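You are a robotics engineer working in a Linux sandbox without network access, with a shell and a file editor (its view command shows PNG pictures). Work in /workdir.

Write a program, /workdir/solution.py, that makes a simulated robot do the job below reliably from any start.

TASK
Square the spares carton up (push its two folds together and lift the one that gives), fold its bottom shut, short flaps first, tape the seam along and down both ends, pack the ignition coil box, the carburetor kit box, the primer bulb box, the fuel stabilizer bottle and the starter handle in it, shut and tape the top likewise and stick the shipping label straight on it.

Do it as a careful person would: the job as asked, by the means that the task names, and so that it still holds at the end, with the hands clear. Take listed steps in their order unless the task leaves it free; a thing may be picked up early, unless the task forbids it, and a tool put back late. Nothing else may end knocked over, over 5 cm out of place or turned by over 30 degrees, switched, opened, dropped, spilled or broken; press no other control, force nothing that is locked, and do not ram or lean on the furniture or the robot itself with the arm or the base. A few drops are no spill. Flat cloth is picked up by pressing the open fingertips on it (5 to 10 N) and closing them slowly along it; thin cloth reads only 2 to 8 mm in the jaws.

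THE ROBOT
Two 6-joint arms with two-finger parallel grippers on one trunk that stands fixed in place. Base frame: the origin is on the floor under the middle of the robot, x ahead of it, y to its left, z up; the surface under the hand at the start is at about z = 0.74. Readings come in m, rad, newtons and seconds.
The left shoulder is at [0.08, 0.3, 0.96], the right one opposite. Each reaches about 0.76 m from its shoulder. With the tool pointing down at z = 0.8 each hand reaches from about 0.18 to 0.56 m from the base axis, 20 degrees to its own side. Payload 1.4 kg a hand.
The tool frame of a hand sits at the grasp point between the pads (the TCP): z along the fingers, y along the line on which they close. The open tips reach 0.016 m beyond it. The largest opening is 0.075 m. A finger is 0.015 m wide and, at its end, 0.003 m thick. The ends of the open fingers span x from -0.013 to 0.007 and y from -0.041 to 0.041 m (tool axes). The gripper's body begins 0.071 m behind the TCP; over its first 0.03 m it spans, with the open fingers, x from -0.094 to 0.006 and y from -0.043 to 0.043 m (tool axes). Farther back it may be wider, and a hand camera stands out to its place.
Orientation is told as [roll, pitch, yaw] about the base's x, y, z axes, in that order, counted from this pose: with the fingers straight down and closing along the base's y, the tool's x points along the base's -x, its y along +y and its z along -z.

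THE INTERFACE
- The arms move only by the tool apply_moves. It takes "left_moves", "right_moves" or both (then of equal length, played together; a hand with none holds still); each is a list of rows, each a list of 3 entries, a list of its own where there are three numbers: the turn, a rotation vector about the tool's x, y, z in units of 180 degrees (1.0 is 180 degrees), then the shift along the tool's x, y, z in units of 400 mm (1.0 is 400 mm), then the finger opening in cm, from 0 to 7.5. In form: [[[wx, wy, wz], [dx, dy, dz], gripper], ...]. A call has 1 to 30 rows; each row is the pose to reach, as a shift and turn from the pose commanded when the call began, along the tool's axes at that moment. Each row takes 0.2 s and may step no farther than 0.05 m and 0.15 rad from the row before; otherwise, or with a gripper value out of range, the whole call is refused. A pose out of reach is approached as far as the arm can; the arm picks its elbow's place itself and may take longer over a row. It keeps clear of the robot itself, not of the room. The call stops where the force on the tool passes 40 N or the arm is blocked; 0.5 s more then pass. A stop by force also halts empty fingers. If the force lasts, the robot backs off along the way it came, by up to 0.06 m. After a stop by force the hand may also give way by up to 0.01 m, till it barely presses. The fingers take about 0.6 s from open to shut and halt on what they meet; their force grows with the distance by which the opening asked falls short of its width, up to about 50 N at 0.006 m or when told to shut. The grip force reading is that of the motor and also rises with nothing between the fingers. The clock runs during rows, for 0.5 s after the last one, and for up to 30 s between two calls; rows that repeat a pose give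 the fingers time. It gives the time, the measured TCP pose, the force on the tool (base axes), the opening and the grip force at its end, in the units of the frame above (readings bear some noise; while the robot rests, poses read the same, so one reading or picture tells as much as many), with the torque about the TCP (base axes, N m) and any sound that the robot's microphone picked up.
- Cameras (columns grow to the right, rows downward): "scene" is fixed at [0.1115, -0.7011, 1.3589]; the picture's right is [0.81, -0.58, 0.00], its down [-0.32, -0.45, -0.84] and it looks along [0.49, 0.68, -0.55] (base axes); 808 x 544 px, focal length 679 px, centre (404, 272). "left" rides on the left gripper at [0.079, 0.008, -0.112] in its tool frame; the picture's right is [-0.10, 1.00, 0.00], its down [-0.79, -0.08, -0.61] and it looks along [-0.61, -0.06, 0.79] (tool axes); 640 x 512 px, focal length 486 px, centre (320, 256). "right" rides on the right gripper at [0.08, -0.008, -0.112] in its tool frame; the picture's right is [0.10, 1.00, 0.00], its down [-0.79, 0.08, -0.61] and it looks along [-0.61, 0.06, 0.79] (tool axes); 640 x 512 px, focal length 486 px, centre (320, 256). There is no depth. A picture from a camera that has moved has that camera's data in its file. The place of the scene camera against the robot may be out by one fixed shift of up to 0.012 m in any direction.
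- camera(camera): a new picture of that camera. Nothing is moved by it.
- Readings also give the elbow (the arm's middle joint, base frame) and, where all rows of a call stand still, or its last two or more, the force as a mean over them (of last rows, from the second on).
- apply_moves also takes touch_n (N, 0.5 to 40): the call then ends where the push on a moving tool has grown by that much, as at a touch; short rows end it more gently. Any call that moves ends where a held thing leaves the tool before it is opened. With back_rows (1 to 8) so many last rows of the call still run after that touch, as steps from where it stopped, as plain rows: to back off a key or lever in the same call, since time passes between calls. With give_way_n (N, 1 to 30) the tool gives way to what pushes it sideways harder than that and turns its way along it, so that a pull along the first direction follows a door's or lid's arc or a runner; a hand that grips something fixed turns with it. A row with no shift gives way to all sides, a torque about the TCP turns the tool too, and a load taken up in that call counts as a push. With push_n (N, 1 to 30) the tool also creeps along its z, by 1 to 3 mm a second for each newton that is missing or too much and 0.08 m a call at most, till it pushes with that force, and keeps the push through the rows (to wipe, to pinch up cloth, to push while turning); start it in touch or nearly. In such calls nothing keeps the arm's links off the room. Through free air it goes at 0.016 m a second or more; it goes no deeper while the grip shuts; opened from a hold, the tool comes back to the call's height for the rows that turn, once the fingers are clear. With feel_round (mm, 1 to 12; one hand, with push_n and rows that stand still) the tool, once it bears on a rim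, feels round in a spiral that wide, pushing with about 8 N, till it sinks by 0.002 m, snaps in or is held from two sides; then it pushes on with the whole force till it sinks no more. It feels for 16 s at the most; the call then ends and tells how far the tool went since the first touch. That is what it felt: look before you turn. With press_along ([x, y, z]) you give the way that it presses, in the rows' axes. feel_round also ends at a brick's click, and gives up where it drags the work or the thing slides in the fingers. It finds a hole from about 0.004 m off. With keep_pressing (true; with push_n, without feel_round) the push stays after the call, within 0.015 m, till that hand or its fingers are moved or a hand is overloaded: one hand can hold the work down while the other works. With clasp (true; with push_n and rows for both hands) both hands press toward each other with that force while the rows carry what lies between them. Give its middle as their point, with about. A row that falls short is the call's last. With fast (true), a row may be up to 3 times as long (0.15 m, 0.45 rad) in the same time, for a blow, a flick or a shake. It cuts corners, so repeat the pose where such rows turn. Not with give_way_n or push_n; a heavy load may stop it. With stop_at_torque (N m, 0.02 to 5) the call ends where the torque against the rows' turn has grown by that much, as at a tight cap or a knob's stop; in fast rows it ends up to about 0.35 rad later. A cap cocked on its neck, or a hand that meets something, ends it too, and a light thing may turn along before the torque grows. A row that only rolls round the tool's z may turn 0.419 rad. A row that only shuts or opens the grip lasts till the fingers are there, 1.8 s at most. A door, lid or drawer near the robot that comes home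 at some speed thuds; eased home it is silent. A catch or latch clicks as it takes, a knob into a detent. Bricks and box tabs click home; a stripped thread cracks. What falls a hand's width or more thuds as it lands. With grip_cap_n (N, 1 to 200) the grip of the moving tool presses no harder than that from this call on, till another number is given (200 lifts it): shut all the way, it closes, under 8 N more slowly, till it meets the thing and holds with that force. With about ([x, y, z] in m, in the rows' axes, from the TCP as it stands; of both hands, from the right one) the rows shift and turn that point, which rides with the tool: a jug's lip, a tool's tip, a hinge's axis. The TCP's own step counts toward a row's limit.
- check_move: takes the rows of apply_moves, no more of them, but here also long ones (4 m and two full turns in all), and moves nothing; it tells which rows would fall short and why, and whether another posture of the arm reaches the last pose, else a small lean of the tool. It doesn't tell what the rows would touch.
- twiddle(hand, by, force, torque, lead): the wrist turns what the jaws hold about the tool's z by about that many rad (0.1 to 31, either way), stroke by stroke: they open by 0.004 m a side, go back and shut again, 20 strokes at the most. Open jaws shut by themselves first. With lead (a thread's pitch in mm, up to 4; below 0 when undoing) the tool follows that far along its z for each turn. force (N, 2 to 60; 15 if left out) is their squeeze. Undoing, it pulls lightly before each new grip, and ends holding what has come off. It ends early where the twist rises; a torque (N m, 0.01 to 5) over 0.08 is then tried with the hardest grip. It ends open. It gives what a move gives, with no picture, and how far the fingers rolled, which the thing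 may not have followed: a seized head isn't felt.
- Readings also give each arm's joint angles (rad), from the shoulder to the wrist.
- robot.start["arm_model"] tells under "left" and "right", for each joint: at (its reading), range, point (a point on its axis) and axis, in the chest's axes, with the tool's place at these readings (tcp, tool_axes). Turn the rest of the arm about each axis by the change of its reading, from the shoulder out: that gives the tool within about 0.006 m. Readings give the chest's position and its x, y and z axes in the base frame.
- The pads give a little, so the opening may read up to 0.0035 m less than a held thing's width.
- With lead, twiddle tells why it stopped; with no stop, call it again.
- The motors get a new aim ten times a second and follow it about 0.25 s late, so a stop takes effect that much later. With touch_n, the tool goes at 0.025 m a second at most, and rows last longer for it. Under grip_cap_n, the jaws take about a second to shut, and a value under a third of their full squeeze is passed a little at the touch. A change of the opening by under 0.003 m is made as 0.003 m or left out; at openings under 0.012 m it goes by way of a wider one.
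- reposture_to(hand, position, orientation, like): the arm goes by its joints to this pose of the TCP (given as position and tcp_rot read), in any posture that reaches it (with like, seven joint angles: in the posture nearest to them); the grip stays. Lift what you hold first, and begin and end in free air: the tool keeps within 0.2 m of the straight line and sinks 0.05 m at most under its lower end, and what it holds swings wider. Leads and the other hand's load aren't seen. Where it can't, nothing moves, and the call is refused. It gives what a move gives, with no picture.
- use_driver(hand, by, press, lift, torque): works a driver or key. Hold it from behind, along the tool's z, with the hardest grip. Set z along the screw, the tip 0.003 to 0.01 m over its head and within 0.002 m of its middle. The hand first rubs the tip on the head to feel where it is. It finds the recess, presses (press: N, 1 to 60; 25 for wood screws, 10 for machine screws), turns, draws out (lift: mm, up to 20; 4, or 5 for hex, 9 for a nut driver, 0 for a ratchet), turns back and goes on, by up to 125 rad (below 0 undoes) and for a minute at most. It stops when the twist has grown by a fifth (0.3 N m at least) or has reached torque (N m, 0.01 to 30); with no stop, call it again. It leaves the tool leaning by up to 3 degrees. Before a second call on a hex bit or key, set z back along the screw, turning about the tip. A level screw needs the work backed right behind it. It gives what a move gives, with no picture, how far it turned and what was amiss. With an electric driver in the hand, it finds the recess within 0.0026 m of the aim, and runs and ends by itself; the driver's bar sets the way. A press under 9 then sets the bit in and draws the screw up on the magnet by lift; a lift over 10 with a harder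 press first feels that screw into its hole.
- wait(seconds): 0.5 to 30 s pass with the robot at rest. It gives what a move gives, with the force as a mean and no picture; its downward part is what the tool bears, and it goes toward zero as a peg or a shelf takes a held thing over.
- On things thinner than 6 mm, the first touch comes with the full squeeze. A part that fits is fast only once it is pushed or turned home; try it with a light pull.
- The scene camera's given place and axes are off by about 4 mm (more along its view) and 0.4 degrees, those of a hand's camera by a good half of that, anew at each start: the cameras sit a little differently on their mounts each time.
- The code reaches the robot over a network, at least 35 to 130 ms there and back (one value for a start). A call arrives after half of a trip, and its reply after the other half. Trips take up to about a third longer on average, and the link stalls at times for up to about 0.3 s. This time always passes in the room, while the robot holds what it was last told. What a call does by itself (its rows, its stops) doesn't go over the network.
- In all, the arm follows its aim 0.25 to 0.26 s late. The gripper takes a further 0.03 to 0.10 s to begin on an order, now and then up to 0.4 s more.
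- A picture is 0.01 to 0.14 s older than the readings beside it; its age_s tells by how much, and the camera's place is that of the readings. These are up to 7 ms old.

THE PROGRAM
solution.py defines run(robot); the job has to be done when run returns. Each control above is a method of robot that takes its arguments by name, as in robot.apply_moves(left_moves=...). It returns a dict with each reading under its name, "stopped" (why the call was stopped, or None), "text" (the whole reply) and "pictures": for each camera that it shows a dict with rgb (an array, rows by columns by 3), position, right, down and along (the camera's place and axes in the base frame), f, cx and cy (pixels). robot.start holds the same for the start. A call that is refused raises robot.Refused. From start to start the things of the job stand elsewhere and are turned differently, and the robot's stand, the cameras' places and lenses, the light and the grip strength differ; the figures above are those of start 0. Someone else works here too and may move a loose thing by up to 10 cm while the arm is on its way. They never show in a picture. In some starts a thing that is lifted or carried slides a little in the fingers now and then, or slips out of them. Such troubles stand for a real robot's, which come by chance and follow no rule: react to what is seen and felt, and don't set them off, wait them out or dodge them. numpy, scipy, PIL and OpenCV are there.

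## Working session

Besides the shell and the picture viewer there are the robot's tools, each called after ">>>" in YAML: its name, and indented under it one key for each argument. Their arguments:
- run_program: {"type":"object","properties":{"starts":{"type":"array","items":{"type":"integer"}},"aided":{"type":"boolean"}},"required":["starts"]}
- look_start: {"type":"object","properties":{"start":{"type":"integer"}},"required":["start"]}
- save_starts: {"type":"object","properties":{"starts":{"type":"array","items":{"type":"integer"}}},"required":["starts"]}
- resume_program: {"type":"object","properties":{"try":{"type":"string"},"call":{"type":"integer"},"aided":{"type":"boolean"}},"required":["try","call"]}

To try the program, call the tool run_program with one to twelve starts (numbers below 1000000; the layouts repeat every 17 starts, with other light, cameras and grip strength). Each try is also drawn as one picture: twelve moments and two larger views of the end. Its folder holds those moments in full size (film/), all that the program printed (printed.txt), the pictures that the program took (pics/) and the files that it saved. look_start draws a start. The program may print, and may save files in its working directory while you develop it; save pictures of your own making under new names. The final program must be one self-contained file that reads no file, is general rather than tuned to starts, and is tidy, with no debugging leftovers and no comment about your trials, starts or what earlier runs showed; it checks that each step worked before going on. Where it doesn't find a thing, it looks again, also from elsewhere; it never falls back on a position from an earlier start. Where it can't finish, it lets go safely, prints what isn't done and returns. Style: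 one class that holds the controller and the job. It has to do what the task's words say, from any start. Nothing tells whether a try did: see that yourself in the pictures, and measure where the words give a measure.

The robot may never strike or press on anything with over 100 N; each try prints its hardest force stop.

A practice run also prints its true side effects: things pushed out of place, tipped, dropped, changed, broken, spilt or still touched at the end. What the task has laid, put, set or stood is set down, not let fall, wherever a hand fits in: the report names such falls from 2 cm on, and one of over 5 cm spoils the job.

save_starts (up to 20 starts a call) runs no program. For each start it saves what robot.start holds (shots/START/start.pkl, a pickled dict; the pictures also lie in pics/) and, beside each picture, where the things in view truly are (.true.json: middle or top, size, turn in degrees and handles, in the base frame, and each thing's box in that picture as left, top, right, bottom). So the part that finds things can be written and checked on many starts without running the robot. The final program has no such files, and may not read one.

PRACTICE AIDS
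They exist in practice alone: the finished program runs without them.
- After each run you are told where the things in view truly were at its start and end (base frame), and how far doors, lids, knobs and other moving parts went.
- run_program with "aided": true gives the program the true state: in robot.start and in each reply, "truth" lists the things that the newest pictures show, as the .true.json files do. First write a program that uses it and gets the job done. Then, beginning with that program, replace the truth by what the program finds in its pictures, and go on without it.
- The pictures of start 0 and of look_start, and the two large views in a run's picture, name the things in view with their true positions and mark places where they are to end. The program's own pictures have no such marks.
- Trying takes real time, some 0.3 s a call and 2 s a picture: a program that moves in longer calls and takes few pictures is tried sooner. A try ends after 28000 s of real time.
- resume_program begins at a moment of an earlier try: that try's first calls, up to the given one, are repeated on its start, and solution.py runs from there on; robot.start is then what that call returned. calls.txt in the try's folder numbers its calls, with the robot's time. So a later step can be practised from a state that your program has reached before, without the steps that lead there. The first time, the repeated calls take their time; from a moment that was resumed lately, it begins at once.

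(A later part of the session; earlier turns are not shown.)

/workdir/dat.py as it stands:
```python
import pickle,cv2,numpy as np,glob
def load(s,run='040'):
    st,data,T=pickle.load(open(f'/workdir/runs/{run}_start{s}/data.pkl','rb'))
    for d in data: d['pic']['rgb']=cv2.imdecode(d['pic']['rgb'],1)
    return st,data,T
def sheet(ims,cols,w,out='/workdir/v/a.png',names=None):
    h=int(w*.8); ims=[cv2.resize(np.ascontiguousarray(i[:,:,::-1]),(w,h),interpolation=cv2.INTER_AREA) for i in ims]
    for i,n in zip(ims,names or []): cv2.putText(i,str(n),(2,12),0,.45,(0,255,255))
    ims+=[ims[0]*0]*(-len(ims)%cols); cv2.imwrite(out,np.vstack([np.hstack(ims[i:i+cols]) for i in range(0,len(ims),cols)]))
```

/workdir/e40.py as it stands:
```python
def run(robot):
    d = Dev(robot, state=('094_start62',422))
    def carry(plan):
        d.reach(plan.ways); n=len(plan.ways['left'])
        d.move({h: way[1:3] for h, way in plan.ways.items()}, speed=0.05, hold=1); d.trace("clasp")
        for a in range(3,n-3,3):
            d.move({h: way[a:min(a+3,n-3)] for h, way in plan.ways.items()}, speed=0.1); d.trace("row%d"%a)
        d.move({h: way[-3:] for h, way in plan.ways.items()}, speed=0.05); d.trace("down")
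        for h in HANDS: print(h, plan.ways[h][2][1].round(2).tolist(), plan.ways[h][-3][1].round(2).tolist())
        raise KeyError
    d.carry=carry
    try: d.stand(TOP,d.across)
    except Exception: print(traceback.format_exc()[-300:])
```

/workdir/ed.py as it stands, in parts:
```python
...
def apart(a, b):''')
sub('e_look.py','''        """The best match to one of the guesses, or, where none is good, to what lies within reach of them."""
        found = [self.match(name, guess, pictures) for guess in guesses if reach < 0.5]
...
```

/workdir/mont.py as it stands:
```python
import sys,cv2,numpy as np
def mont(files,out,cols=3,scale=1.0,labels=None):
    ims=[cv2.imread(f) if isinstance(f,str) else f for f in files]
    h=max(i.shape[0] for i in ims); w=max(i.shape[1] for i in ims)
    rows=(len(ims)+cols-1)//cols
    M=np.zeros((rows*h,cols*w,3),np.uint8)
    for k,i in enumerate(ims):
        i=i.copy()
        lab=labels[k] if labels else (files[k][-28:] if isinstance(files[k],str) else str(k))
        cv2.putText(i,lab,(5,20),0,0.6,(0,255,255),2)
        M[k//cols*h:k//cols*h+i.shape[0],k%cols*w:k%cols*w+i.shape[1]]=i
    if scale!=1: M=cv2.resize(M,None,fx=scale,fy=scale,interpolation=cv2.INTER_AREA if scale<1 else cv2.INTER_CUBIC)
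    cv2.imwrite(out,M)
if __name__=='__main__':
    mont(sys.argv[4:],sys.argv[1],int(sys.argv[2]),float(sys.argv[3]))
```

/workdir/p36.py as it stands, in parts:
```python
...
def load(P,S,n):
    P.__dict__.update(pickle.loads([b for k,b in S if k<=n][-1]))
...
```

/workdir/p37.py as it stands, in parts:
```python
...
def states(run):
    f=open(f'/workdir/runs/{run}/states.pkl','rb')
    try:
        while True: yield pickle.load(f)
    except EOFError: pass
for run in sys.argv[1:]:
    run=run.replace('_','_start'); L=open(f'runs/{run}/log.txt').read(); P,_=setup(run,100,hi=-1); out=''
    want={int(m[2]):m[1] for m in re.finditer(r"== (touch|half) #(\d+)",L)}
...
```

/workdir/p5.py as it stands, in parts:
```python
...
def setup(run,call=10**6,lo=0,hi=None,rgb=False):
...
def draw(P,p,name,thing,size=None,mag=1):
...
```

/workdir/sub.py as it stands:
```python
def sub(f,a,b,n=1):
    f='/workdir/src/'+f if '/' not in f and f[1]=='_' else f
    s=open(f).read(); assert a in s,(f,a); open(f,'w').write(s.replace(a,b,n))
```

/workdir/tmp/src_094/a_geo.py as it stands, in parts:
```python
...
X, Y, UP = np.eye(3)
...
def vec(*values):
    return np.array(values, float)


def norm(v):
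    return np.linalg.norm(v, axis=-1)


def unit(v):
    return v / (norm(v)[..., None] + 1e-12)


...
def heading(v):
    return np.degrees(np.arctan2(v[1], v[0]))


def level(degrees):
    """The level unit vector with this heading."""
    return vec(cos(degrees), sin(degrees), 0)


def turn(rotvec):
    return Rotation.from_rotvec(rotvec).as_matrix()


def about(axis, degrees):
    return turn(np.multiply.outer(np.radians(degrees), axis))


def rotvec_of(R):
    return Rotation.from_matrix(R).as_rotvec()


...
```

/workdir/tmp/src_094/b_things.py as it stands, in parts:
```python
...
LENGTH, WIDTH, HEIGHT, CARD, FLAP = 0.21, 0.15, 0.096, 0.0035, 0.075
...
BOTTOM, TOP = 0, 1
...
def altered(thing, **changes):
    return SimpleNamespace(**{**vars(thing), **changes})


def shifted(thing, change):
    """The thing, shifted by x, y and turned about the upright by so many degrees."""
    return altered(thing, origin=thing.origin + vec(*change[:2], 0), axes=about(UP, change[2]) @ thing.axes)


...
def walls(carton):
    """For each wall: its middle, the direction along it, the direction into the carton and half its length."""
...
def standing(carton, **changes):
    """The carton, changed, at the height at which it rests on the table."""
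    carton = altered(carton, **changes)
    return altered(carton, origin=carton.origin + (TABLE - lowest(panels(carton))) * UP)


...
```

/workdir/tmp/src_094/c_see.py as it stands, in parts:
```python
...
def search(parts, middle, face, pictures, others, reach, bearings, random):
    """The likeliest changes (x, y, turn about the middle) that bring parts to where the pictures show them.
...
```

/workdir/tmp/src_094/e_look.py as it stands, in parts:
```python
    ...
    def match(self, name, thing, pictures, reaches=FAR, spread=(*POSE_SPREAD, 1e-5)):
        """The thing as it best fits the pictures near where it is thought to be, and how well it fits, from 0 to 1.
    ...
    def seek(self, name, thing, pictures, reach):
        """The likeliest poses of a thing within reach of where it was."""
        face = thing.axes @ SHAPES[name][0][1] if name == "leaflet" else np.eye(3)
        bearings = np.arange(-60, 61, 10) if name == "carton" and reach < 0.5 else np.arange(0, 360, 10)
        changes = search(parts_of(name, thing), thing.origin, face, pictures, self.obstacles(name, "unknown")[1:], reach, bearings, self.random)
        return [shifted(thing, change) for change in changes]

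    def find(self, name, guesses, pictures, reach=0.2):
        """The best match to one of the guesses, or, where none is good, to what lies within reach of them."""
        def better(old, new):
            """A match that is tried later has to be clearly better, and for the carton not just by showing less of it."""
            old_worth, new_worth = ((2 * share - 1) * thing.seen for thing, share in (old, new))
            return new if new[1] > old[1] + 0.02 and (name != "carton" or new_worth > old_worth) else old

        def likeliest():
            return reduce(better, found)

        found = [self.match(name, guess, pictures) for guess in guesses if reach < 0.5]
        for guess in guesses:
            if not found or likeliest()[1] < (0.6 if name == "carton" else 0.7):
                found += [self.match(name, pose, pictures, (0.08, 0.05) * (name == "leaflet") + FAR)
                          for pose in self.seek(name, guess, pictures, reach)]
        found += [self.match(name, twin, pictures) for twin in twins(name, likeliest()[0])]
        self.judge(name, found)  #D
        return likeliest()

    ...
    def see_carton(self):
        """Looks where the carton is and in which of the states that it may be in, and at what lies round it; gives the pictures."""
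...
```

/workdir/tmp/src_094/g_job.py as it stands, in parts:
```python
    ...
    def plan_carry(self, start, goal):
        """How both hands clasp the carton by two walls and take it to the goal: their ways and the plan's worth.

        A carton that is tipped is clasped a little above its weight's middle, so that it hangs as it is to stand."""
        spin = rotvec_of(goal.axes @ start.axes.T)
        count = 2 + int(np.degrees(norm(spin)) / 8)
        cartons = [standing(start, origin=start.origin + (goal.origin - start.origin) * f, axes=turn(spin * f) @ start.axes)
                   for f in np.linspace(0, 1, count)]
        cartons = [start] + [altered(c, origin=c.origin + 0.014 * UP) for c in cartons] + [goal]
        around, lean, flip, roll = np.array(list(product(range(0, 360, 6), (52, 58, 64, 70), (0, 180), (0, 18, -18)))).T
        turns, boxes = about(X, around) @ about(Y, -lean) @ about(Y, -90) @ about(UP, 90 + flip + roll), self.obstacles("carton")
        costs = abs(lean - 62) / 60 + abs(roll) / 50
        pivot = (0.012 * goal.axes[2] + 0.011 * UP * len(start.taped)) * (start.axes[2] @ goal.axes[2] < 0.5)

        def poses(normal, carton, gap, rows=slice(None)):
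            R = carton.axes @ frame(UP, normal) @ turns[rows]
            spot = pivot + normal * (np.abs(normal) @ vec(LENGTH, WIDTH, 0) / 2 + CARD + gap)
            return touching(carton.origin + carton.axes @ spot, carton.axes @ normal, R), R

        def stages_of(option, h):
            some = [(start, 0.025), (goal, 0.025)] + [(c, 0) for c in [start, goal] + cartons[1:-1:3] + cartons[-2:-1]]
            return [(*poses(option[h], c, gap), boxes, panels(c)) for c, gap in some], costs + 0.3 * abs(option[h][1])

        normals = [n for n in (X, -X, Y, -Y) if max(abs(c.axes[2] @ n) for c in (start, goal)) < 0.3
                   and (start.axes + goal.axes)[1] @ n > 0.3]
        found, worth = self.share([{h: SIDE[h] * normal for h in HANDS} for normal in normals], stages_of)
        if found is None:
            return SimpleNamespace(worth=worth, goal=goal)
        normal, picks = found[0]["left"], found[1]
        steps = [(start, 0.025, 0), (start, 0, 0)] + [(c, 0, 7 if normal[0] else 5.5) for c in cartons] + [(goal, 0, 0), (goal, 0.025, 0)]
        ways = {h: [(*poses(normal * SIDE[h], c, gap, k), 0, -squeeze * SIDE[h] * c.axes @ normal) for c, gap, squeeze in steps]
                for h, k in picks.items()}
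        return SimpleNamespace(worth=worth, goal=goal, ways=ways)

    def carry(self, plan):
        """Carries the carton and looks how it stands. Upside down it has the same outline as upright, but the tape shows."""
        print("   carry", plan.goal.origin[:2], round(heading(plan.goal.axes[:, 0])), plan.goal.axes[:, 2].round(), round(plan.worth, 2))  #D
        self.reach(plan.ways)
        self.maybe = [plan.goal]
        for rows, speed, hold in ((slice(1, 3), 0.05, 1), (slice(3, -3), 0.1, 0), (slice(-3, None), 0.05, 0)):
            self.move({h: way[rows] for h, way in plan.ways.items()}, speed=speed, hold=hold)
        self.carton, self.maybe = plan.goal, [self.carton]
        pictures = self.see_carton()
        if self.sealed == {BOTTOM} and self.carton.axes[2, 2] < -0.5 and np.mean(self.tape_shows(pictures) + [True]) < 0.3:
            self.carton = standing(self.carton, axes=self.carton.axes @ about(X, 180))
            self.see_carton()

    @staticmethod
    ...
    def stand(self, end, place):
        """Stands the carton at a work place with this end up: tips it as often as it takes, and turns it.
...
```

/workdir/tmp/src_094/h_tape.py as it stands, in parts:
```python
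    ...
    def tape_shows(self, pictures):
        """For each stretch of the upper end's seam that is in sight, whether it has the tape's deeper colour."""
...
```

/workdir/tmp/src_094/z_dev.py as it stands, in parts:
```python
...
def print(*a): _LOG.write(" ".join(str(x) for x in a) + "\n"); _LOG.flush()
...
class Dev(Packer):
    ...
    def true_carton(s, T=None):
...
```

>>> resume_program:
  try: "094_start62"
  call: 422
  aided: true

```text
start 62: the program ran to its end; ended at 708 s after 0 calls; force stops 2, the hardest at 40 N; side effects: none; picture: runs/095_start62/film.png
truly, at the start (base frame, m): spares carton middle [0.357, -0.042, 0.742], turned -72.0 degrees; ignition coil box middle [0.556, 0.406, 0.758], turned -121.0 degrees; spares carton inside top [0.317, -0.055, 0.818], turned -72.0 degrees; carburetor kit box middle [0.365, 0.366, 0.752], turned -43.0 degrees; primer bulb box middle [0.461, 0.346, 0.756], turned -63.0 degrees; fuel stabilizer bottle middle [0.518, 0.221, 0.753], turned 12.0 degrees; starter handle middle [0.29, 0.228, 0.75], turned 21.0 degrees; shipping label middle [0.597, -0.464, 0.815], turned -95.0 degrees; spares carton left bottom flap middle [0.269, -0.039, 0.748], turned to 0.0 degrees (shut 90.0, open 0.0); spares carton front bottom flap middle [0.275, -0.069, 0.742], turned to 0.0 degrees (shut 90.0, open 0.0); spares carton left wall middle [0.348, -0.014, 0.748], turned to 2.0 degrees (shut 90.0, open 0.0); spares carton back bottom flap middle [0.321, -0.211, 0.751], turned to 0.0 degrees (shut 90.0, open 0.0); spares carton left top flap middle [0.426, 0.012, 0.748], turned to 0.0 degrees (shut 90.0, open 0.0); spares carton back wall middle [0.403, -0.185, 0.751], turned to 178.0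 degrees (shut 90.0, open 0.0); spares carton front top flap middle [0.439, -0.016, 0.742], turned to 0.0 degrees (shut 90.0, open 0.0); spares carton right bottom flap middle [0.334, -0.239, 0.744], turned to -0.0 degrees (shut 90.0, open 0.0)
truly, at the end (base frame, m): spares carton middle [0.396, 0.0, 0.895], turned -90.0 degrees; ignition coil box middle [0.556, 0.406, 0.758], turned -121.0 degrees; carburetor kit box middle [0.378, 0.289, 0.752], turned -44.0 degrees; primer bulb box middle [0.461, 0.346, 0.756], turned -63.0 degrees; fuel stabilizer bottle middle [0.524, 0.265, 0.753], turned -4.0 degrees; starter handle middle [0.288, 0.433, 0.75], turned 120.0 degrees; shipping label middle [0.597, -0.464, 0.815], turned -95.0 degrees; spares carton front top flap middle [0.31, 0.0, 0.895], turned to 0.6 degrees (shut 90.0, open 0.0); spares carton right top flap middle [0.314, -0.11, 0.819], turned to 0.0 degrees (shut 90.0, open 0.0); spares carton left top flap middle [0.314, 0.102, 0.818], turned to 1.3 degrees (shut 90.0, open 0.0); spares carton right wall middle [0.396, -0.11, 0.818], turned to 87.4 degrees (shut 90.0, open 0.0); spares carton right bottom flap middle [0.44, -0.072, 0.817], turned to 90.0 degrees (shut 90.0, open 0.0); spares carton back top flap middle [0.31, -0.007, 0.742], turned to 0.8 degrees (shut 90.0, open 0.0); spares carton back bottom flap middle [0.444, -0.007, 0.78], turned to 90.3 degrees (shut 90.0, open 0.0); spares carton back wall middle [0.396, -0.007, 0.742], turned to 92.6 degrees (shut 90.0, open 0.0); red tape gun middle [0.417, -0.418, 0.769], turned 83.0 degrees
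truly, parts that move: spares carton left bottom flap turns from 90 (shut) to 0 (open) degrees: 0 at the start, 0 to 153.4 on the way, 91.4 at the end; spares carton front bottom flap turns from 90 (shut) to 0 (open) degrees: 0 at the start, 0 to 90.4 on the way, 90.3 at the end; spares carton left wall turns from 90 (shut) to 0 (open) degrees: 2 at the start, 2 to 135 on the way, 87.4 at the end; spares carton back bottom flap turns from 90 (shut) to 0 (open) degrees: 0 at the start, 0 to 90.3 on the way, 90.3 at the end; spares carton left top flap turns from 90 (shut) to 0 (open) degrees: 0 at the start, 0 to 1.9 on the way, 1.3 at the end; spares carton back wall turns from 90 (shut) to 0 (open) degrees: 178 at the start, 45 to 178 on the way, 92.6 at the end; spares carton front top flap turns from 90 (shut) to 0 (open) degrees: 0 at the start, 0 to 3.4 on the way, 0.6 at the end; spares carton right bottom flap turns from 90 (shut) to 0 (open) degrees: -0 at the start, -0 to 148.2 on the way, 90 at the end
```

```bash
cd /workdir && cat runs/095_start62/log.txt; cat runs/095_start62/printed.txt | tail; ls runs/095_start62
```

```text
^^^
  File "solution.py", line 2409, in play
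    s.save()
    ~~~~~~^^
  File "solution.py", line 2406, in save
    b = pickle.dumps({k: v for k, v in s.__dict__.items() if k not in ("robot", "reading", "turns") and not k.startswith("_")})
AttributeError: Can't get local object 'run.<locals>.carry'

calls.txt
film
film.png
log.txt
pics
pics.pkl
printed.txt
solution.py
```

```bash
cd /workdir && sed -i 's/if k not in ("robot", "reading", "turns") and not k.startswith("_")})/if k not in ("robot", "reading", "turns") and not k.startswith("_") and not callable(v)})/' src/z_dev.py && ./b2.sh e40.py
```

```text
(no output)
```

>>> resume_program:
  try: "094_start62"
  call: 422
  aided: true

```text
start 62: the program ran to its end; ended at 730 s after 19 calls; force stops 0; side effects: none; picture: runs/096_start62/film.png
truly, at the start (base frame, m): spares carton middle [0.357, -0.042, 0.742], turned -72.0 degrees; ignition coil box middle [0.556, 0.406, 0.758], turned -121.0 degrees; spares carton inside top [0.317, -0.055, 0.818], turned -72.0 degrees; carburetor kit box middle [0.365, 0.366, 0.752], turned -43.0 degrees; primer bulb box middle [0.461, 0.346, 0.756], turned -63.0 degrees; fuel stabilizer bottle middle [0.518, 0.221, 0.753], turned 12.0 degrees; starter handle middle [0.29, 0.228, 0.75], turned 21.0 degrees; shipping label middle [0.597, -0.464, 0.815], turned -95.0 degrees; spares carton left bottom flap middle [0.269, -0.039, 0.748], turned to 0.0 degrees (shut 90.0, open 0.0); spares carton front bottom flap middle [0.275, -0.069, 0.742], turned to 0.0 degrees (shut 90.0, open 0.0); spares carton left wall middle [0.348, -0.014, 0.748], turned to 2.0 degrees (shut 90.0, open 0.0); spares carton back bottom flap middle [0.321, -0.211, 0.751], turned to 0.0 degrees (shut 90.0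, open 0.0); spares carton left top flap middle [0.426, 0.012, 0.748], turned to 0.0 degrees (shut 90.0, open 0.0); spares carton back wall middle [0.403, -0.185, 0.751], turned to 178.0 degrees (shut 90.0, open 0.0); spares carton front top flap middle [0.439, -0.016, 0.742], turned to 0.0 degrees (shut 90.0, open 0.0); spares carton right bottom flap middle [0.334, -0.239, 0.744], turned to -0.0 degrees (shut 90.0, open 0.0)
truly, at the end (base frame, m): spares carton middle [0.38, -0.001, 0.79], turned -93.0 degrees; carburetor kit box middle [0.378, 0.289, 0.752], turned -44.0 degrees; primer bulb box middle [0.461, 0.346, 0.756], turned -63.0 degrees; fuel stabilizer bottle middle [0.524, 0.265, 0.753], turned -4.0 degrees; starter handle middle [0.288, 0.433, 0.75], turned 120.0 degrees; shipping label middle [0.597, -0.464, 0.815], turned -95.0 degrees; spares carton left wall middle [0.308, 0.106, 0.79], turned to 87.4 degrees (shut 90.0, open 0.0); spares carton left top flap middle [0.308, 0.105, 0.872], turned to 1.2 degrees (shut 90.0, open 0.0); spares carton right wall middle [0.298, -0.107, 0.79], turned to 87.4 degrees (shut 90.0, open 0.0); spares carton right top flap middle [0.298, -0.107, 0.872], turned to -0.0 degrees (shut 90.0, open 0.0); spares carton left bottom flap middle [0.308, 0.068, 0.746], turned to 90.0 degrees (shut 90.0, open 0.0); spares carton front top flap middle [0.379, -0.001, 0.876], turned to 0.8 degrees (shut 90.0, open 0.0); spares carton front bottom flap middle [0.342, 0.001, 0.742], turned to 90.3 degrees (shut 90.0, open 0.0); spares carton back bottom flap middle [0.264, -0.002, 0.742], turned to 90.3 degrees (shut 90.0, open 0.0); spares carton back wall middle [0.226, 0.0, 0.79], turned to 92.6 degrees (shut 90.0,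 open 0.0); spares carton back top flap middle [0.227, 0.0, 0.876], turned to 0.5 degrees (shut 90.0, open 0.0)
truly, parts that move: spares carton left bottom flap turns from 90 (shut) to 0 (open) degrees: 0 at the start, 0 to 90.1 on the way, 90 at the end; spares carton front bottom flap turns from 90 (shut) to 0 (open) degrees: 0 at the start, 0 to 90.3 on the way, 90.3 at the end; spares carton left wall turns from 90 (shut) to 0 (open) degrees: 2 at the start, 2 to 87.5 on the way, 87.4 at the end; spares carton back bottom flap turns from 90 (shut) to 0 (open) degrees: 0 at the start, 0 to 90.3 on the way, 90.3 at the end; spares carton left top flap turns from 90 (shut) to 0 (open) degrees: 0 at the start, 0 to 1.3 on the way, 1.2 at the end; spares carton back wall turns from 90 (shut) to 0 (open) degrees: 178 at the start, 92.6 to 178 on the way, 92.6 at the end; spares carton front top flap turns from 90 (shut) to 0 (open) degrees: 0 at the start, 0 to 0.8 on the way, 0.8 at the end; spares carton right bottom flap turns from 90 (shut) to 0 (open) degrees: -0 at the start, -0 to 90 on the way, 90 at the end
```

```bash
cd /workdir && cut -c1-220 runs/096_start62/log.txt; python3 mont.py v/a.png 3 0.6 runs/096_start62/s0*scene.jpg
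```

```text
== clasp #429 at [ 0.397 -0.004  0.818] x -89.9 z [-1. -0.  0.] skew 88 bot [90 ? 90 ?] top [0 0 0 1]
  #429 t=719.3 l pt [0.37  0.105 0.821] e [ 2.3 -3.   2.7] deg [-0.7 -0.5  0.3] F [-1.1, 8.0, 0.2] w 0.0 41.8
  #429 t=719.3 r pt [ 0.373 -0.111  0.82 ] e [2.9 2.8 1.9] deg [ 0.4 -0.6  0. ] F [-0.8, -8.6, 0.4] w 0.0 41.0
== row3 #431 at [ 0.392 -0.005  0.836] x -90.2 z [-0.93  0.    0.37] skew 88 bot [90 ? 90 ?] top [0 0 0 1]
  #431 t=721.0 l pt [0.367 0.106 0.847] e [-1.7 -3.  -1.1] deg [-0.6  0.5 -0.4] F [-1.3, 5.2, -2.0] w 0.0 41.5
  #431 t=721.0 r pt [ 0.37  -0.112  0.845] e [-0.7  0.6 -2.9] deg [0.1 0.6 0.4] F [0.3, -5.1, -0.7] w 0.0 41.7
== row6 #433 at [ 0.37  -0.003  0.839] x -90.5 z [ 0.18 -0.02  0.98] skew 88 bot [90 ? 90 ?] top [0 0 0 1]
  #433 t=722.9 l pt [0.372 0.106 0.862] e [ 0.  -3.   2.5] deg [-0.8 -0.2 -0.2] F [-1.7, 5.6, -1.2] w 0.0 41.2
  #433 t=722.9 r pt [ 0.374 -0.111  0.862] e [0.1 1.1 2.5] deg [ 0.8 -0.1  0. ] F [-1.4, -5.1, -0.2] w 0.0 41.6
== row9 #435 at [ 0.369 -0.002  0.839] x -91.4 z [ 0.51 -0.02  0.86] skew 88 bot [90 ? 90 90] top [0 0 0 1]
  #435 t=724.8 l pt [0.38  0.108 0.858] e [ 1.2 -2.1  2.4] deg [-0.7 -0.5 -0.2] F [-2.6, 6.6, -0.2] w 0.0 41.8
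  #435 t=724.8 r pt [ 0.382 -0.11   0.859] e [2.1 2.2 3.6] deg [ 0.9 -0.9  0.1] F [-1.9, -6.8, -0.5] w 0.0 41.3
== row12 #437 at [ 0.374 -0.002  0.831] x -91.6 z [ 0.75 -0.02  0.67] skew 88 bot [90 ? 90 ?] top [0 0 0 1]
  #437 t=726.6 l pt [0.389 0.108 0.844] e [ 2.1 -3.1  7.9] deg [-0.8 -0.6  0.5] F [-3.5, 5.5, 1.9] w 0.0 41.0
  #437 t=726.6 r pt [ 0.392 -0.109  0.845] e [5.  1.9 8.4] deg [ 1.  -1.1 -0.3] F [0.6, -5.8, 0.9] w 0.0 41.7
== row15 #439 at [ 0.375 -0.003  0.831] x -91.7 z [ 0.75 -0.02  0.66] skew 88 bot [90 ? 90 ?] top [0 0 0 1]
  #439 t=727.7 l pt [0.391 0.108 0.84 ] e [ 1.  -3.2 13.7] deg [-1.6  0.4  1. ] F [-2.7, 3.3, 0.6] w 0.0 42.1
  #439 t=727.7 r pt [ 0.393 -0.109  0.838] e [ 3.3  1.8 11.7] deg [ 1.1 -0.2 -1.2] F [-3.0, -4.5, 0.9] w 0.0 41.5
== down #441 at [ 0.303 -0.001  0.79 ] x -92.8 z [ 0. -0.  1.] skew 87 bot [90 ? 90 90] top [0 0 0 1]
  #441 t=729.9 l pt [0.389 0.136 0.813] e [-1.2  0.   0.7] deg [-0.   0.1  0.1] F [-1.9, 0.4, 1.2] w 0.0 41.8
  #441 t=729.9 r pt [ 0.392 -0.135  0.813] e [1.7 0.7 0.2] deg [ 0.1 -0.1 -0.4] F [-0.2, -0.3, -0.2] w 0.0 41.7
left [[-0.5, 0.53, 0.69], [-0.0, 0.79, -0.61], [-0.87, -0.31, -0.39]] [[-0.87, -0.31, -0.39], [0.0, 0.79, -0.62], [0.5, -0.53, -0.68]]
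right [[-0.59, -0.51, 0.63], [-0.01, 0.78, 0.62], [-0.81, 0.36, -0.46]] [[-0.81, 0.36, -0.46], [0.0, 0.79, 0.62], [0.59, 0.5, -0.64]]
Traceback (most recent call last):
  File "solution.py", line 2467, in run
    try: d.stand(TOP,d.across)
         ~~~~~~~^^^^^^^^^^^^^^
  File "solution.py", line 1811, in stand
    self.carry(plan)
    ~~~~~~~~~~^^^^^^
  File "solution.py", line 2465, in carry
    raise KeyError
KeyError
[ WARN:0@0.007] global loadsave.cpp:275 findDecoder imread_('runs/096_start62/s0*scene.jpg'): can't open/read file: check file path/integrity
Traceback (most recent call last):
  File "/workdir/mont.py", line 15, in <module>
    mont(sys.argv[4:],sys.argv[1],int(sys.argv[2]),float(sys.argv[3]))
    ~~~~^^^^^^^^^^^^^^^^^^^^^^^^^^^^^^^^^^^^^^^^^^^^^^^^^^^^^^^^^^^^^^
  File "/workdir/mont.py", line 4, in mont
    h=max(i.shape[0] for i in ims); w=max(i.shape[1] for i in ims)
  File "/workdir/mont.py", line 4, in <genexpr>
    h=max(i.shape[0] for i in ims); w=max(i.shape[1] for i in ims)
          ^^^^^^^
AttributeError: 'NoneType' object has no attribute 'shape'
```

```bash
cd /workdir && cat > p41.py <<'E'
import re,glob,sys,numpy as np,pickle
from p5 import *
out={}
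for f in sorted(glob.glob('runs/0[89][49]_start*/log.txt')):
    L=open(f).read().split('\n'); run=f.split('/')[1]; prev=None; calls=[]
    for i,l in enumerate(L):
        m=re.match(r'\s+carry \[(.*?)\] (\S+) \[(.*?)\]',l)
        if m:
            z=np.array(m[3].split(),float); g=np.array(m[1].split(),float)
            k=next((re.search(r'#(\d+)',x)[1] for x in L[i+1:i+4] if 'find carton' in x),None)
            if k and (prev is None or z@prev<0.5): calls.append((int(k),g,z,prev))
            prev=z
    S=[];fh=open(f'runs/{run}/states.pkl','rb')
    try:
        while True: S.append(pickle.load(fh))
    except EOFError: pass
    row=[]
    for k,g,z,prev in calls:
        b=next((b for n,b in S if n>=k),None)
        if b is None: continue
        c=pickle.loads(b)['carton']; row.append('%s dx %4.0f'%(z.astype(int),1e3*(c.origin[0]-g[0])))
    print(run,' | '.join(row))
E
python3 p41.py
```

```text
084_start32 [1 0 0] dx    0 | [ 0  0 -1] dx   -4 | [-1  0  0] dx   -6 | [0 0 1] dx   -6
084_start33 [1 0 0] dx   -3 | [ 0  0 -1] dx    4 | [-1  0  0] dx   -2 | [0 0 1] dx   -2
084_start34 [1 0 0] dx   -0 | [ 0  0 -1] dx  -48 | [-1  0  0] dx   -0 | [0 0 1] dx    2
084_start35 [ 0  0 -1] dx    0 | [-1  0  0] dx   -1 | [0 0 1] dx   -1
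084_start36 [1 0 0] dx   -2 | [ 0  0 -1] dx   -4 | [-1  0  0] dx   -3 | [0 0 1] dx   -0
084_start37 [1 0 0] dx    3 | [ 0  0 -1] dx    0 | [-1  0  0] dx    2 | [0 0 1] dx   -1
084_start38 [1 0 0] dx   -1 | [ 0  0 -1] dx   -1 | [-1  0  0] dx   -2 | [0 0 1] dx   -4
084_start39 [1 0 0] dx    3 | [ 0  0 -1] dx   -4 | [-1  0  0] dx   -4 | [0 0 1] dx   -3
084_start41 [1 0 0] dx   -1 | [ 0  0 -1] dx   -1 | [-1  0  0] dx   -3 | [0 0 1] dx   -3
084_start42 [1 0 0] dx    1 | [ 0  0 -1] dx    3 | [-1  0  0] dx   -0 | [0 0 1] dx    2
084_start45 [1 0 0] dx    2 | [ 0  0 -1] dx   -3 | [-1  0  0] dx   -3 | [0 0 1] dx   -4
084_start48 [1 0 0] dx    2 | [ 0  0 -1] dx   -5 | [-1  0  0] dx   -5 | [0 0 1] dx   -2
089_start40 [1 0 0] dx   -0 | [ 0  0 -1] dx    0 | [-1  0  0] dx   -1 | [0 0 1] dx    0
089_start43 [1 0 0] dx   -3 | [ 0  0 -1] dx   -3 | [-1  0  0] dx   -4 | [0 0 1] dx   -4
089_start44 [1 0 0] dx   -0 | [ 0  0 -1] dx   -0 | [-1  0  0] dx   -6 | [0 0 1] dx   -1
089_start46 [ 0  0 -1] dx   -4 | [-1  0  0] dx   57 | [ 0  0 -1] dx  -75 | [-1  0  0] dx    7 | [ 0  0 -1] dx  -78 | [-1  0  0] dx    2 | [ 0  0 -1] dx   -6 | [-1  0  0] dx  -84 | [ 0  0 -1] dx   -4 | [-1  0  0] dx  -90 | [ 0  0 -1] dx  -67 | [-1  0  0] dx  -42 | [ 0  0 -1] dx  -41 | [-1  0  0] dx    2 | [ 0  0 -1] dx  -72 | [-1  0  0] dx    1 | [ 0  0 -1] dx  -67 | [-1  0  0] dx  -15 | [ 0  0 -1] dx   -8 | [-1  0  0] dx  -69 | [ 0  0 -1] dx  -43 | [-1  0  0] dx   -4 | [ 0  0 -1] dx  -65 | [-1  0  0] dx  -27 | [0 0 1] dx    0
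089_start47 [1 0 0] dx    1 | [ 0  0 -1] dx   -1 | [-1  0  0] dx   -5 | [0 0 1] dx   -0
089_start49 [1 0 0] dx   -1 | [ 0  0 -1] dx   -3 | [-1  0  0] dx   -7 | [0 0 1] dx   -6
089_start50 [1 0 0] dx   -1 | [ 0  0 -1] dx    4 | [-1  0  0] dx   -1 | [0 0 1] dx    0
089_start51 [1 0 0] dx   -1 | [ 0  0 -1] dx   -6 | [-1  0  0] dx   -2 | [0 0 1] dx   -2
089_start53 [1 0 0] dx    0 | [ 0  0 -1] dx   -1 | [-1  0  0] dx   -6 | [0 0 1] dx   -2
089_start56 [1 0 0] dx   -1 | [ 0  0 -1] dx    1 | [-1  0  0] dx   -1 | [0 0 1] dx    1
089_start58 [ 0  0 -1] dx   -3 | [-1  0  0] dx   -3 | [0 0 1] dx   -3
089_start66 [ 0  0 -1] dx   -5 | [-1  0  0] dx   -6 | [0 0 1] dx   -4
094_start52 [1 0 0] dx   -2 | [ 0  0 -1] dx    2 | [-1  0  0] dx   -3 | [0 0 1] dx   -3
094_start54 [1 0 0] dx   -3 | [ 0  0 -1] dx   -1 | [-1  0  0] dx   -3 | [0 0 1] dx    1
094_start55 [1 0 0] dx    1 | [ 0  0 -1] dx    2 | [-1  0  0] dx   -2 | [0 0 1] dx   -2
094_start57 [1 0 0] dx   -1 | [ 0  0 -1] dx   -0 | [-1  0  0] dx   -3 | [0 0 1] dx   -3
094_start59 [ 0  0 -1] dx    3 | [-1  0  0] dx   -0 | [0 0 1] dx    3
094_start60 [ 0  0 -1] dx    3 | [-1  0  0] dx   -1 | [0 0 1] dx    2
094_start61 [1 0 0] dx   -2 | [ 0  0 -1] dx   -2 | [-1  0  0] dx   -2 | [0 0 1] dx   -2
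094_start62 [1 0 0] dx    4 | [ 0  0 -1] dx    1 | [-1  0  0] dx    2 | [0 0 1] dx   87
094_start63 [ 0  0 -1] dx   -3 | [-1  0  0] dx  -95 | [0 0 1] dx   -6
094_start64 [1 0 0] dx   -0 | [ 0  0 -1] dx    1 | [-1  0  0] dx   -5 | [0 0 1] dx   -1
094_start65 [1 0 0] dx   -1 | [ 0  0 -1] dx   -1
094_start83 [1 0 0] dx   -1 | [ 0  0 -1] dx    0 | [-1  0  0] dx   -4 | [0 0 1] dx   -1
```

```bash
cd /workdir && cat sub.py && python3 - <<'E'
from sub import sub
sub('e_look.py','likeliest()[1] < (0.6 if name == "carton" else 0.7)','likeliest()[1] < (0.8 if name == "carton" else 0.7)')
sub('g_job.py','''        A carton that is tipped is clasped a little above its weight's middle, so that it hangs as it is to stand."""''',
'''        A carton that is tipped is clasped close to its weight's middle, so that it turns with the fingertips and doesn't swing."""''')
sub('g_job.py','pivot = (0.012 * goal.axes[2] +','pivot = (0.003 * goal.axes[2] +')
sub('g_job.py','7 if normal[0] else 5.5','8 if normal[0] else 5.5')
sub('g_job.py','''        """Carries the carton and looks how it stands. Upside down it has the same outline as upright, but the tape shows."""''',
'''        """Carries the carton and looks how it stands. Tipped twice over, it has the outline that it had, but lies farther on."""''')
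sub('g_job.py','''        self.carton, self.maybe = plan.goal, [self.carton]
        pictures = self.see_carton()
        if self.sealed == {BOTTOM} and self.carton.axes[2, 2] < -0.5 and np.mean(self.tape_shows(pictures) + [True]) < 0.3:
            self.carton = standing(self.carton, axes=self.carton.axes @ about(X, 180))
            self.see_carton()
''','''        start, onward = self.carton, np.cross(rotvec_of(plan.goal.axes @ self.carton.axes.T), UP)
        self.carton, self.maybe = plan.goal, [start]
        self.see_carton()
        origin, axes = self.carton.origin, self.carton.axes
        if axes[2] @ start.axes[2] > 0.5 and (origin - start.origin) @ onward > 0.06:
            self.carton = standing(self.carton, origin=origin + FLAP * len(start.taped) * axes[:, 2], axes=axes @ about(X, 180))
''')
E
cat > p42.py <<'E'
from p5 import *
import time
P,pics=setup('094_start62',435,lo=430)
print(len(pics)); S=[];fh=open('runs/094_start62/states.pkl','rb')
try:
    while True: S.append(pickle.load(fh))
except EOFError: pass
st=pickle.loads([b for n,b in S if n<=434][-1]); t=time.time()
c,sh=P.find('carton',[st['carton'],*st['maybe']],pics); print(c.origin,c.axes[:,2],sh,time.time()-t)
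E
python3 p42.py; cat tmp/p/log.txt; ./b2.sh e40.py
```

```text
def sub(f,a,b,n=1):
    f='/workdir/src/'+f if '/' not in f and f[1]=='_' else f
    s=open(f).read(); assert a in s,(f,a); open(f,'w').write(s.replace(a,b,n))
3
   find carton #435 25 6 -29 mm 0.1 deg sk 89/87 0.74 185 | 25 6 -29 mm 0.1 deg sk 89/87 0.73 194
[ 0.4766 -0.0014  0.7898] [-0.  0.  1.] 0.7268041237113402 2.1618666648864746cat: tmp/p/log.txt: No such file or directory
```

```bash
cd /workdir && cat >> p42.py <<'E'
g=st['maybe'][0]; print(g.origin,g.axes[:,2],g.taped)
for pose in P.seek('carton',g,pics,0.2):
    m,sh=P.match('carton',pose,pics); print(pose.origin,heading(pose.axes[:,0]),'->',m.origin,heading(m.axes[:,0]),sh,m.seen)
tc=P.true_carton(); print(tc.origin, P.match('carton',altered(tc,taped=g.taped),pics)[1])
tw=altered(g,origin=vec(0.527,-0.007,g.origin[2])); m,sh=P.match('carton',tw,pics); print(m.origin,sh,m.seen)
P,pics=setup('094_start62',435,lo=430,rgb=True)
ims=[draw(P,p,'carton',c) for p in pics]+[draw(P,p,'carton',m) for p in pics]
ims=[cv2.resize(i,(520,400)) for i in ims]
cv2.imwrite('v/a.png',np.vstack([np.hstack(ims[:3]),np.hstack(ims[3:])])[:,:,::-1])
E
python3 p42.py
```

```text
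3
   find carton #435 25 6 -29 mm 0.1 deg sk 89/87 0.74 185 | 25 6 -29 mm 0.1 deg sk 89/87 0.73 194
[ 0.4766 -0.0014  0.7898] [-0.  0.  1.] 0.7268041237113402 2.0436487197875977
[ 0.3921 -0.0022  0.8185] [-1.     -0.0095 -0.    ] {0}
[ 0.4263 -0.1049  0.8185] -49.455347804914055 -> [ 0.4291 -0.1091  0.8185] -46.80304496958387 0.08780487804878048 205
[ 0.3807 -0.0364  0.8185] -69.45534780491406 -> [ 0.4144 -0.0009  0.8185] -83.38533462244445 0.125 264
[0.4035 0.032  0.8185] -69.45534780491406 -> [0.4202 0.0009 0.8185] -87.29593298676811 0.13360323886639677 247
[ 0.4263 -0.1391  0.8185] -109.45534780491406 -> [ 0.4369 -0.1175  0.8185] -113.1270565756541 0.11440677966101695 236
[ 0.4606 -0.1848  0.8185] -49.455347804914055 -> [ 0.4735 -0.1667  0.8185] -51.7795097905353 0.07027027027027027 185
[ 0.4606 -0.0479  0.8185] -149.45534780491403 -> [ 0.4838 -0.0265  0.8185] -149.16180411430008 0.08823529411764706 170
[ 0.4515 -0.0071  0.8186] 0.8670212765957447
[ 0.5207 -0.0023  0.8185] 0.8555555555555555 180
```

```bash
cd /workdir && cat > p43.py <<'E'
from p5 import *
import time,re,sys
rng=np.random.default_rng(1); res=[]
Dev.judge=lambda *a:0
for run in sys.argv[1:]:
    L=open(f'runs/{run}/log.txt').read()
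    ks=[int(k) for k in re.findall(r'carry .*\n\s+find carton #(\d+)',L)]
    for k in ks[::2]:
        P,pics=setup(run,k,lo=k-5); pics=pics[-3:]
        c=P.carton
        for _ in range(2):
            ch=np.r_[rng.uniform(0.05,0.12)*level(rng.uniform(0,360))[:2],rng.uniform(-25,25)]
            t=time.time(); m,sh=P.find('carton',[shifted(c,ch)],pics)
            err=np.ptp([walls(m)[0],walls(c)[0]],axis=0).max(); res.append(err<0.012)
            print(run,k,c.axes[:,2].round(),ch.round(2),'err %.3f share %.2f t %.1f'%(err,sh,time.time()-t)) if err>0.012 else 0
print(np.mean(res),len(res))
E
time python3 p43.py 094_start52 094_start57 094_start59 094_start83
```

```text
094_start83 392 [ 0.  0. -1.] [-0.04  0.04 -9.16] err 0.016 share 0.57 t 1.0
0.9705882352941176 34
real	0m28.334s
user	0m25.521s
sys	0m0.694s
```

View /workdir/v/a.png

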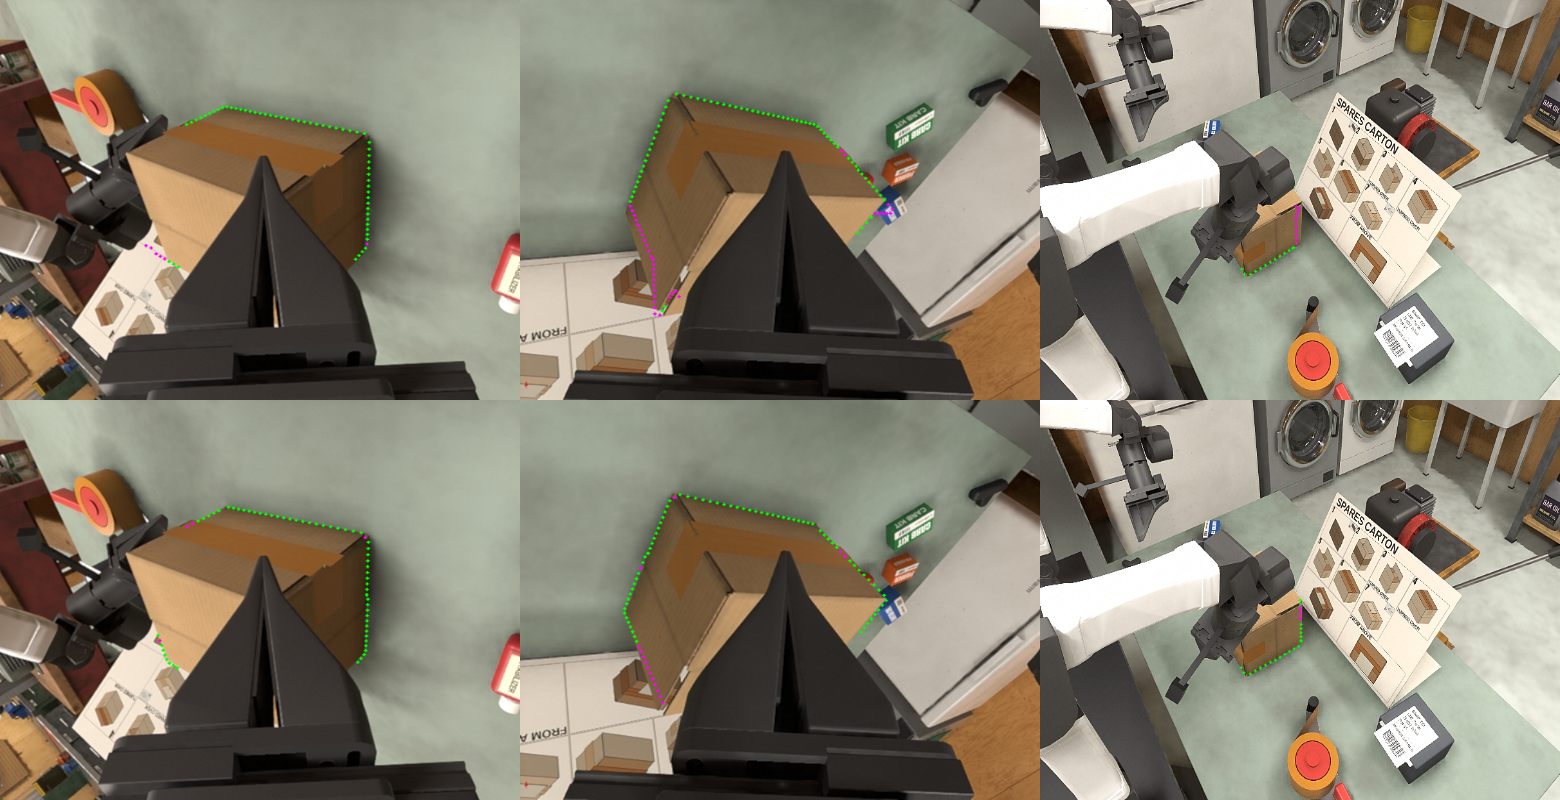

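```bash
cd /workdir && python3 - <<'E'
from sub import sub
sub('g_job.py','''Tipped twice over, it has the outline that it had, but lies farther on."""''','''One that is tipped may also have stayed as it was, or have rolled on."""''')
sub('g_job.py','''        start, onward = self.carton, np.cross(rotvec_of(plan.goal.axes @ self.carton.axes.T), UP)
        self.carton, self.maybe = plan.goal, [start]
        self.see_carton()
        origin, axes = self.carton.origin, self.carton.axes
        if axes[2] @ start.axes[2] > 0.5 and (origin - start.origin) @ onward > 0.06:
            self.carton = standing(self.carton, origin=origin + FLAP * len(start.taped) * axes[:, 2], axes=axes @ about(X, 180))
''','''        spin = rotvec_of(plan.goal.axes @ self.carton.axes.T)
        rolled = [standing(plan.goal, origin=plan.goal.origin + run * unit(np.cross(spin, UP)), axes=turn(spin) @ plan.goal.axes)
                  for run in (0.06, 0.11) if norm(spin[:2]) > 1]
        self.carton, self.maybe = plan.goal, [self.carton, *rolled]
        self.see_carton()
''')
E
cat > p42.py <<'E'
from p5 import *
P,pics=setup('094_start62',435,lo=430)
S=[];fh=open('runs/094_start62/states.pkl','rb')
try:
    while True: S.append(pickle.load(fh))
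except EOFError: pass
st=pickle.loads([b for n,b in S if n<=434][-1]); goal=st['carton']; start=st['maybe'][0]
spin = rotvec_of(goal.axes @ start.axes.T)
rolled = [standing(goal, origin=goal.origin + run * unit(np.cross(spin, UP)), axes=turn(spin) @ goal.axes) for run in (0.06, 0.11) if norm(spin[:2]) > 1]
c,sh=P.find('carton',[goal,start,*rolled],pics); print(c.origin,c.axes[:,2],sh)
E
python3 p42.py; ./b2.sh e40.py
```

```text
   find carton #435 -5 3 1 mm 0.3 deg sk 87/87 0.91 188 | 49 3 1 mm 0.3 deg sk 88/87 0.30 147
[ 0.447  -0.0041  0.8195] [ 0.9996 -0.0292  0.    ] 0.9095744680851063
```

>>> resume_program:
  try: "094_start62"
  call: 422
  aided: true

```text
start 62: the program ran to its end; ended at 731 s after 19 calls; force stops 0; side effects: none; picture: runs/097_start62/film.png
truly, at the start (base frame, m): spares carton middle [0.357, -0.042, 0.742], turned -72.0 degrees; ignition coil box middle [0.556, 0.406, 0.758], turned -121.0 degrees; spares carton inside top [0.317, -0.055, 0.818], turned -72.0 degrees; carburetor kit box middle [0.365, 0.366, 0.752], turned -43.0 degrees; primer bulb box middle [0.461, 0.346, 0.756], turned -63.0 degrees; fuel stabilizer bottle middle [0.518, 0.221, 0.753], turned 12.0 degrees; starter handle middle [0.29, 0.228, 0.75], turned 21.0 degrees; shipping label middle [0.597, -0.464, 0.815], turned -95.0 degrees; spares carton left bottom flap middle [0.269, -0.039, 0.748], turned to 0.0 degrees (shut 90.0, open 0.0); spares carton front bottom flap middle [0.275, -0.069, 0.742], turned to 0.0 degrees (shut 90.0, open 0.0); spares carton left wall middle [0.348, -0.014, 0.748], turned to 2.0 degrees (shut 90.0, open 0.0); spares carton back bottom flap middle [0.321, -0.211, 0.751], turned to 0.0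 degrees (shut 90.0, open 0.0); spares carton left top flap middle [0.426, 0.012, 0.748], turned to 0.0 degrees (shut 90.0, open 0.0); spares carton back wall middle [0.403, -0.185, 0.751], turned to 178.0 degrees (shut 90.0, open 0.0); spares carton front top flap middle [0.439, -0.016, 0.742], turned to 0.0 degrees (shut 90.0, open 0.0); spares carton right bottom flap middle [0.334, -0.239, 0.744], turned to -0.0 degrees (shut 90.0, open 0.0)
truly, at the end (base frame, m): spares carton middle [0.471, 0.0, 0.79], turned -91.0 degrees; carburetor kit box middle [0.378, 0.289, 0.752], turned -44.0 degrees; primer bulb box middle [0.461, 0.346, 0.756], turned -63.0 degrees; fuel stabilizer bottle middle [0.524, 0.265, 0.753], turned -4.0 degrees; starter handle middle [0.288, 0.433, 0.75], turned 120.0 degrees; shipping label middle [0.597, -0.464, 0.815], turned -95.0 degrees; spares carton right wall middle [0.393, -0.109, 0.79], turned to 87.5 degrees (shut 90.0, open 0.0); spares carton left wall middle [0.395, 0.104, 0.79], turned to 87.5 degrees (shut 90.0, open 0.0); spares carton right top flap middle [0.393, -0.109, 0.872], turned to 0.0 degrees (shut 90.0, open 0.0); spares carton left top flap middle [0.395, 0.103, 0.872], turned to 1.3 degrees (shut 90.0, open 0.0); spares carton left bottom flap middle [0.396, 0.066, 0.746], turned to 90.0 degrees (shut 90.0, open 0.0); spares carton back wall middle [0.317, -0.005, 0.79], turned to 92.5 degrees (shut 90.0, open 0.0); spares carton front bottom flap middle [0.433, 0.0, 0.742], turned to 90.3 degrees (shut 90.0, open 0.0); spares carton front top flap middle [0.47, 0.0, 0.876], turned to 0.6 degrees (shut 90.0, open 0.0); spares carton back top flap middle [0.318, -0.005, 0.876], turned to 0.8 degrees (shut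 90.0, open 0.0); red tape gun middle [0.417, -0.418, 0.769], turned 83.0 degrees
truly, parts that move: spares carton left bottom flap turns from 90 (shut) to 0 (open) degrees: 0 at the start, 0 to 90.2 on the way, 90 at the end; spares carton front bottom flap turns from 90 (shut) to 0 (open) degrees: 0 at the start, 0 to 90.3 on the way, 90.3 at the end; spares carton left wall turns from 90 (shut) to 0 (open) degrees: 2 at the start, 2 to 87.5 on the way, 87.5 at the end; spares carton back bottom flap turns from 90 (shut) to 0 (open) degrees: 0 at the start, 0 to 90.3 on the way, 90.3 at the end; spares carton left top flap turns from 90 (shut) to 0 (open) degrees: 0 at the start, 0 to 1.3 on the way, 1.3 at the end; spares carton back wall turns from 90 (shut) to 0 (open) degrees: 178 at the start, 92.5 to 178 on the way, 92.5 at the end; spares carton front top flap turns from 90 (shut) to 0 (open) degrees: 0 at the start, 0 to 0.6 on the way, 0.6 at the end; spares carton right bottom flap turns from 90 (shut) to 0 (open) degrees: -0 at the start, -0 to 90 on the way, 90 at the end
```

```bash
cd /workdir && grep "==\|l pt" runs/097_start62/log.txt | cut -c1-150
```

```text
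== clasp #429 at [ 0.398 -0.004  0.818] x -89.8 z [-1. -0. -0.] skew 88 bot [90 ? 90 ?] top [0 0 0 1]
  #429 t=720.2 l pt [0.379 0.105 0.82 ] e [ 1.9 -3.   1.4] deg [-0.4 -0.5  0.2] F [-1.0, 8.5, 0.0] w 0.0 41.8
== row3 #431 at [ 0.394 -0.005  0.839] x -90.5 z [-0.96  0.01  0.28] skew 88 bot [90 ? 90 ?] top [0 0 0 1]
  #431 t=721.9 l pt [0.377 0.105 0.846] e [ 0.  -3.5  0.1] deg [-0.6  0.3 -0.5] F [-0.3, 5.9, -2.3] w 0.0 41.5
== row6 #433 at [ 0.394 -0.004  0.848] x -90.7 z [-0.77  0.02  0.64] skew 88 bot [90 ? 90 ?] top [0 0 0 1]
  #433 t=723.8 l pt [0.38  0.106 0.857] e [ 0.3 -3.   2.2] deg [-0.9 -0.3 -0.1] F [-1.6, 7.2, -1.1] w 0.0 41.2
== row9 #435 at [ 0.395 -0.003  0.839] x -90.9 z [-0.47  0.03  0.88] skew 88 bot [90 ? 90 90] top [0 0 0 1]
  #435 t=725.6 l pt [0.386 0.108 0.851] e [ 3.1 -2.2  3. ] deg [-0.8 -0.5 -0.2] F [-2.5, 5.6, 0.0] w 0.0 41.8
== row12 #437 at [ 0.396 -0.003  0.817] x -90.2 z [-0.1   0.03  0.99] skew 88 bot [90 ? 90 90] top [0 0 ? 1]
  #437 t=727.5 l pt [0.39  0.108 0.829] e [ 2.2 -2.6  1.2] deg [-0.3 -0.8 -0.2] F [-3.5, 6.4, 0.1] w 0.0 41.0
== row15 #439 at [ 0.395 -0.003  0.807] x -90.2 z [0.03 0.04 1.  ] skew 88 bot [90 ? 90 ?] top [0 0 0 1]
  #439 t=728.6 l pt [0.393 0.109 0.819] e [ 2.8 -2.3  1.4] deg [-0.7 -0.8  0.2] F [-2.5, 5.4, -0.5] w 0.0 42.1
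== down #441 at [ 0.394 -0.003  0.79 ] x -90.6 z [ 0. -0.  1.] skew 88 bot [90 ? 90 90] top [0 0 0 1]
  #441 t=731.1 l pt [0.389 0.136 0.805] e [-0.9  0.5  0.8] deg [-0.1  0.3  0.2] F [0.0, 0.4, 1.1] w 0.0 41.8
```

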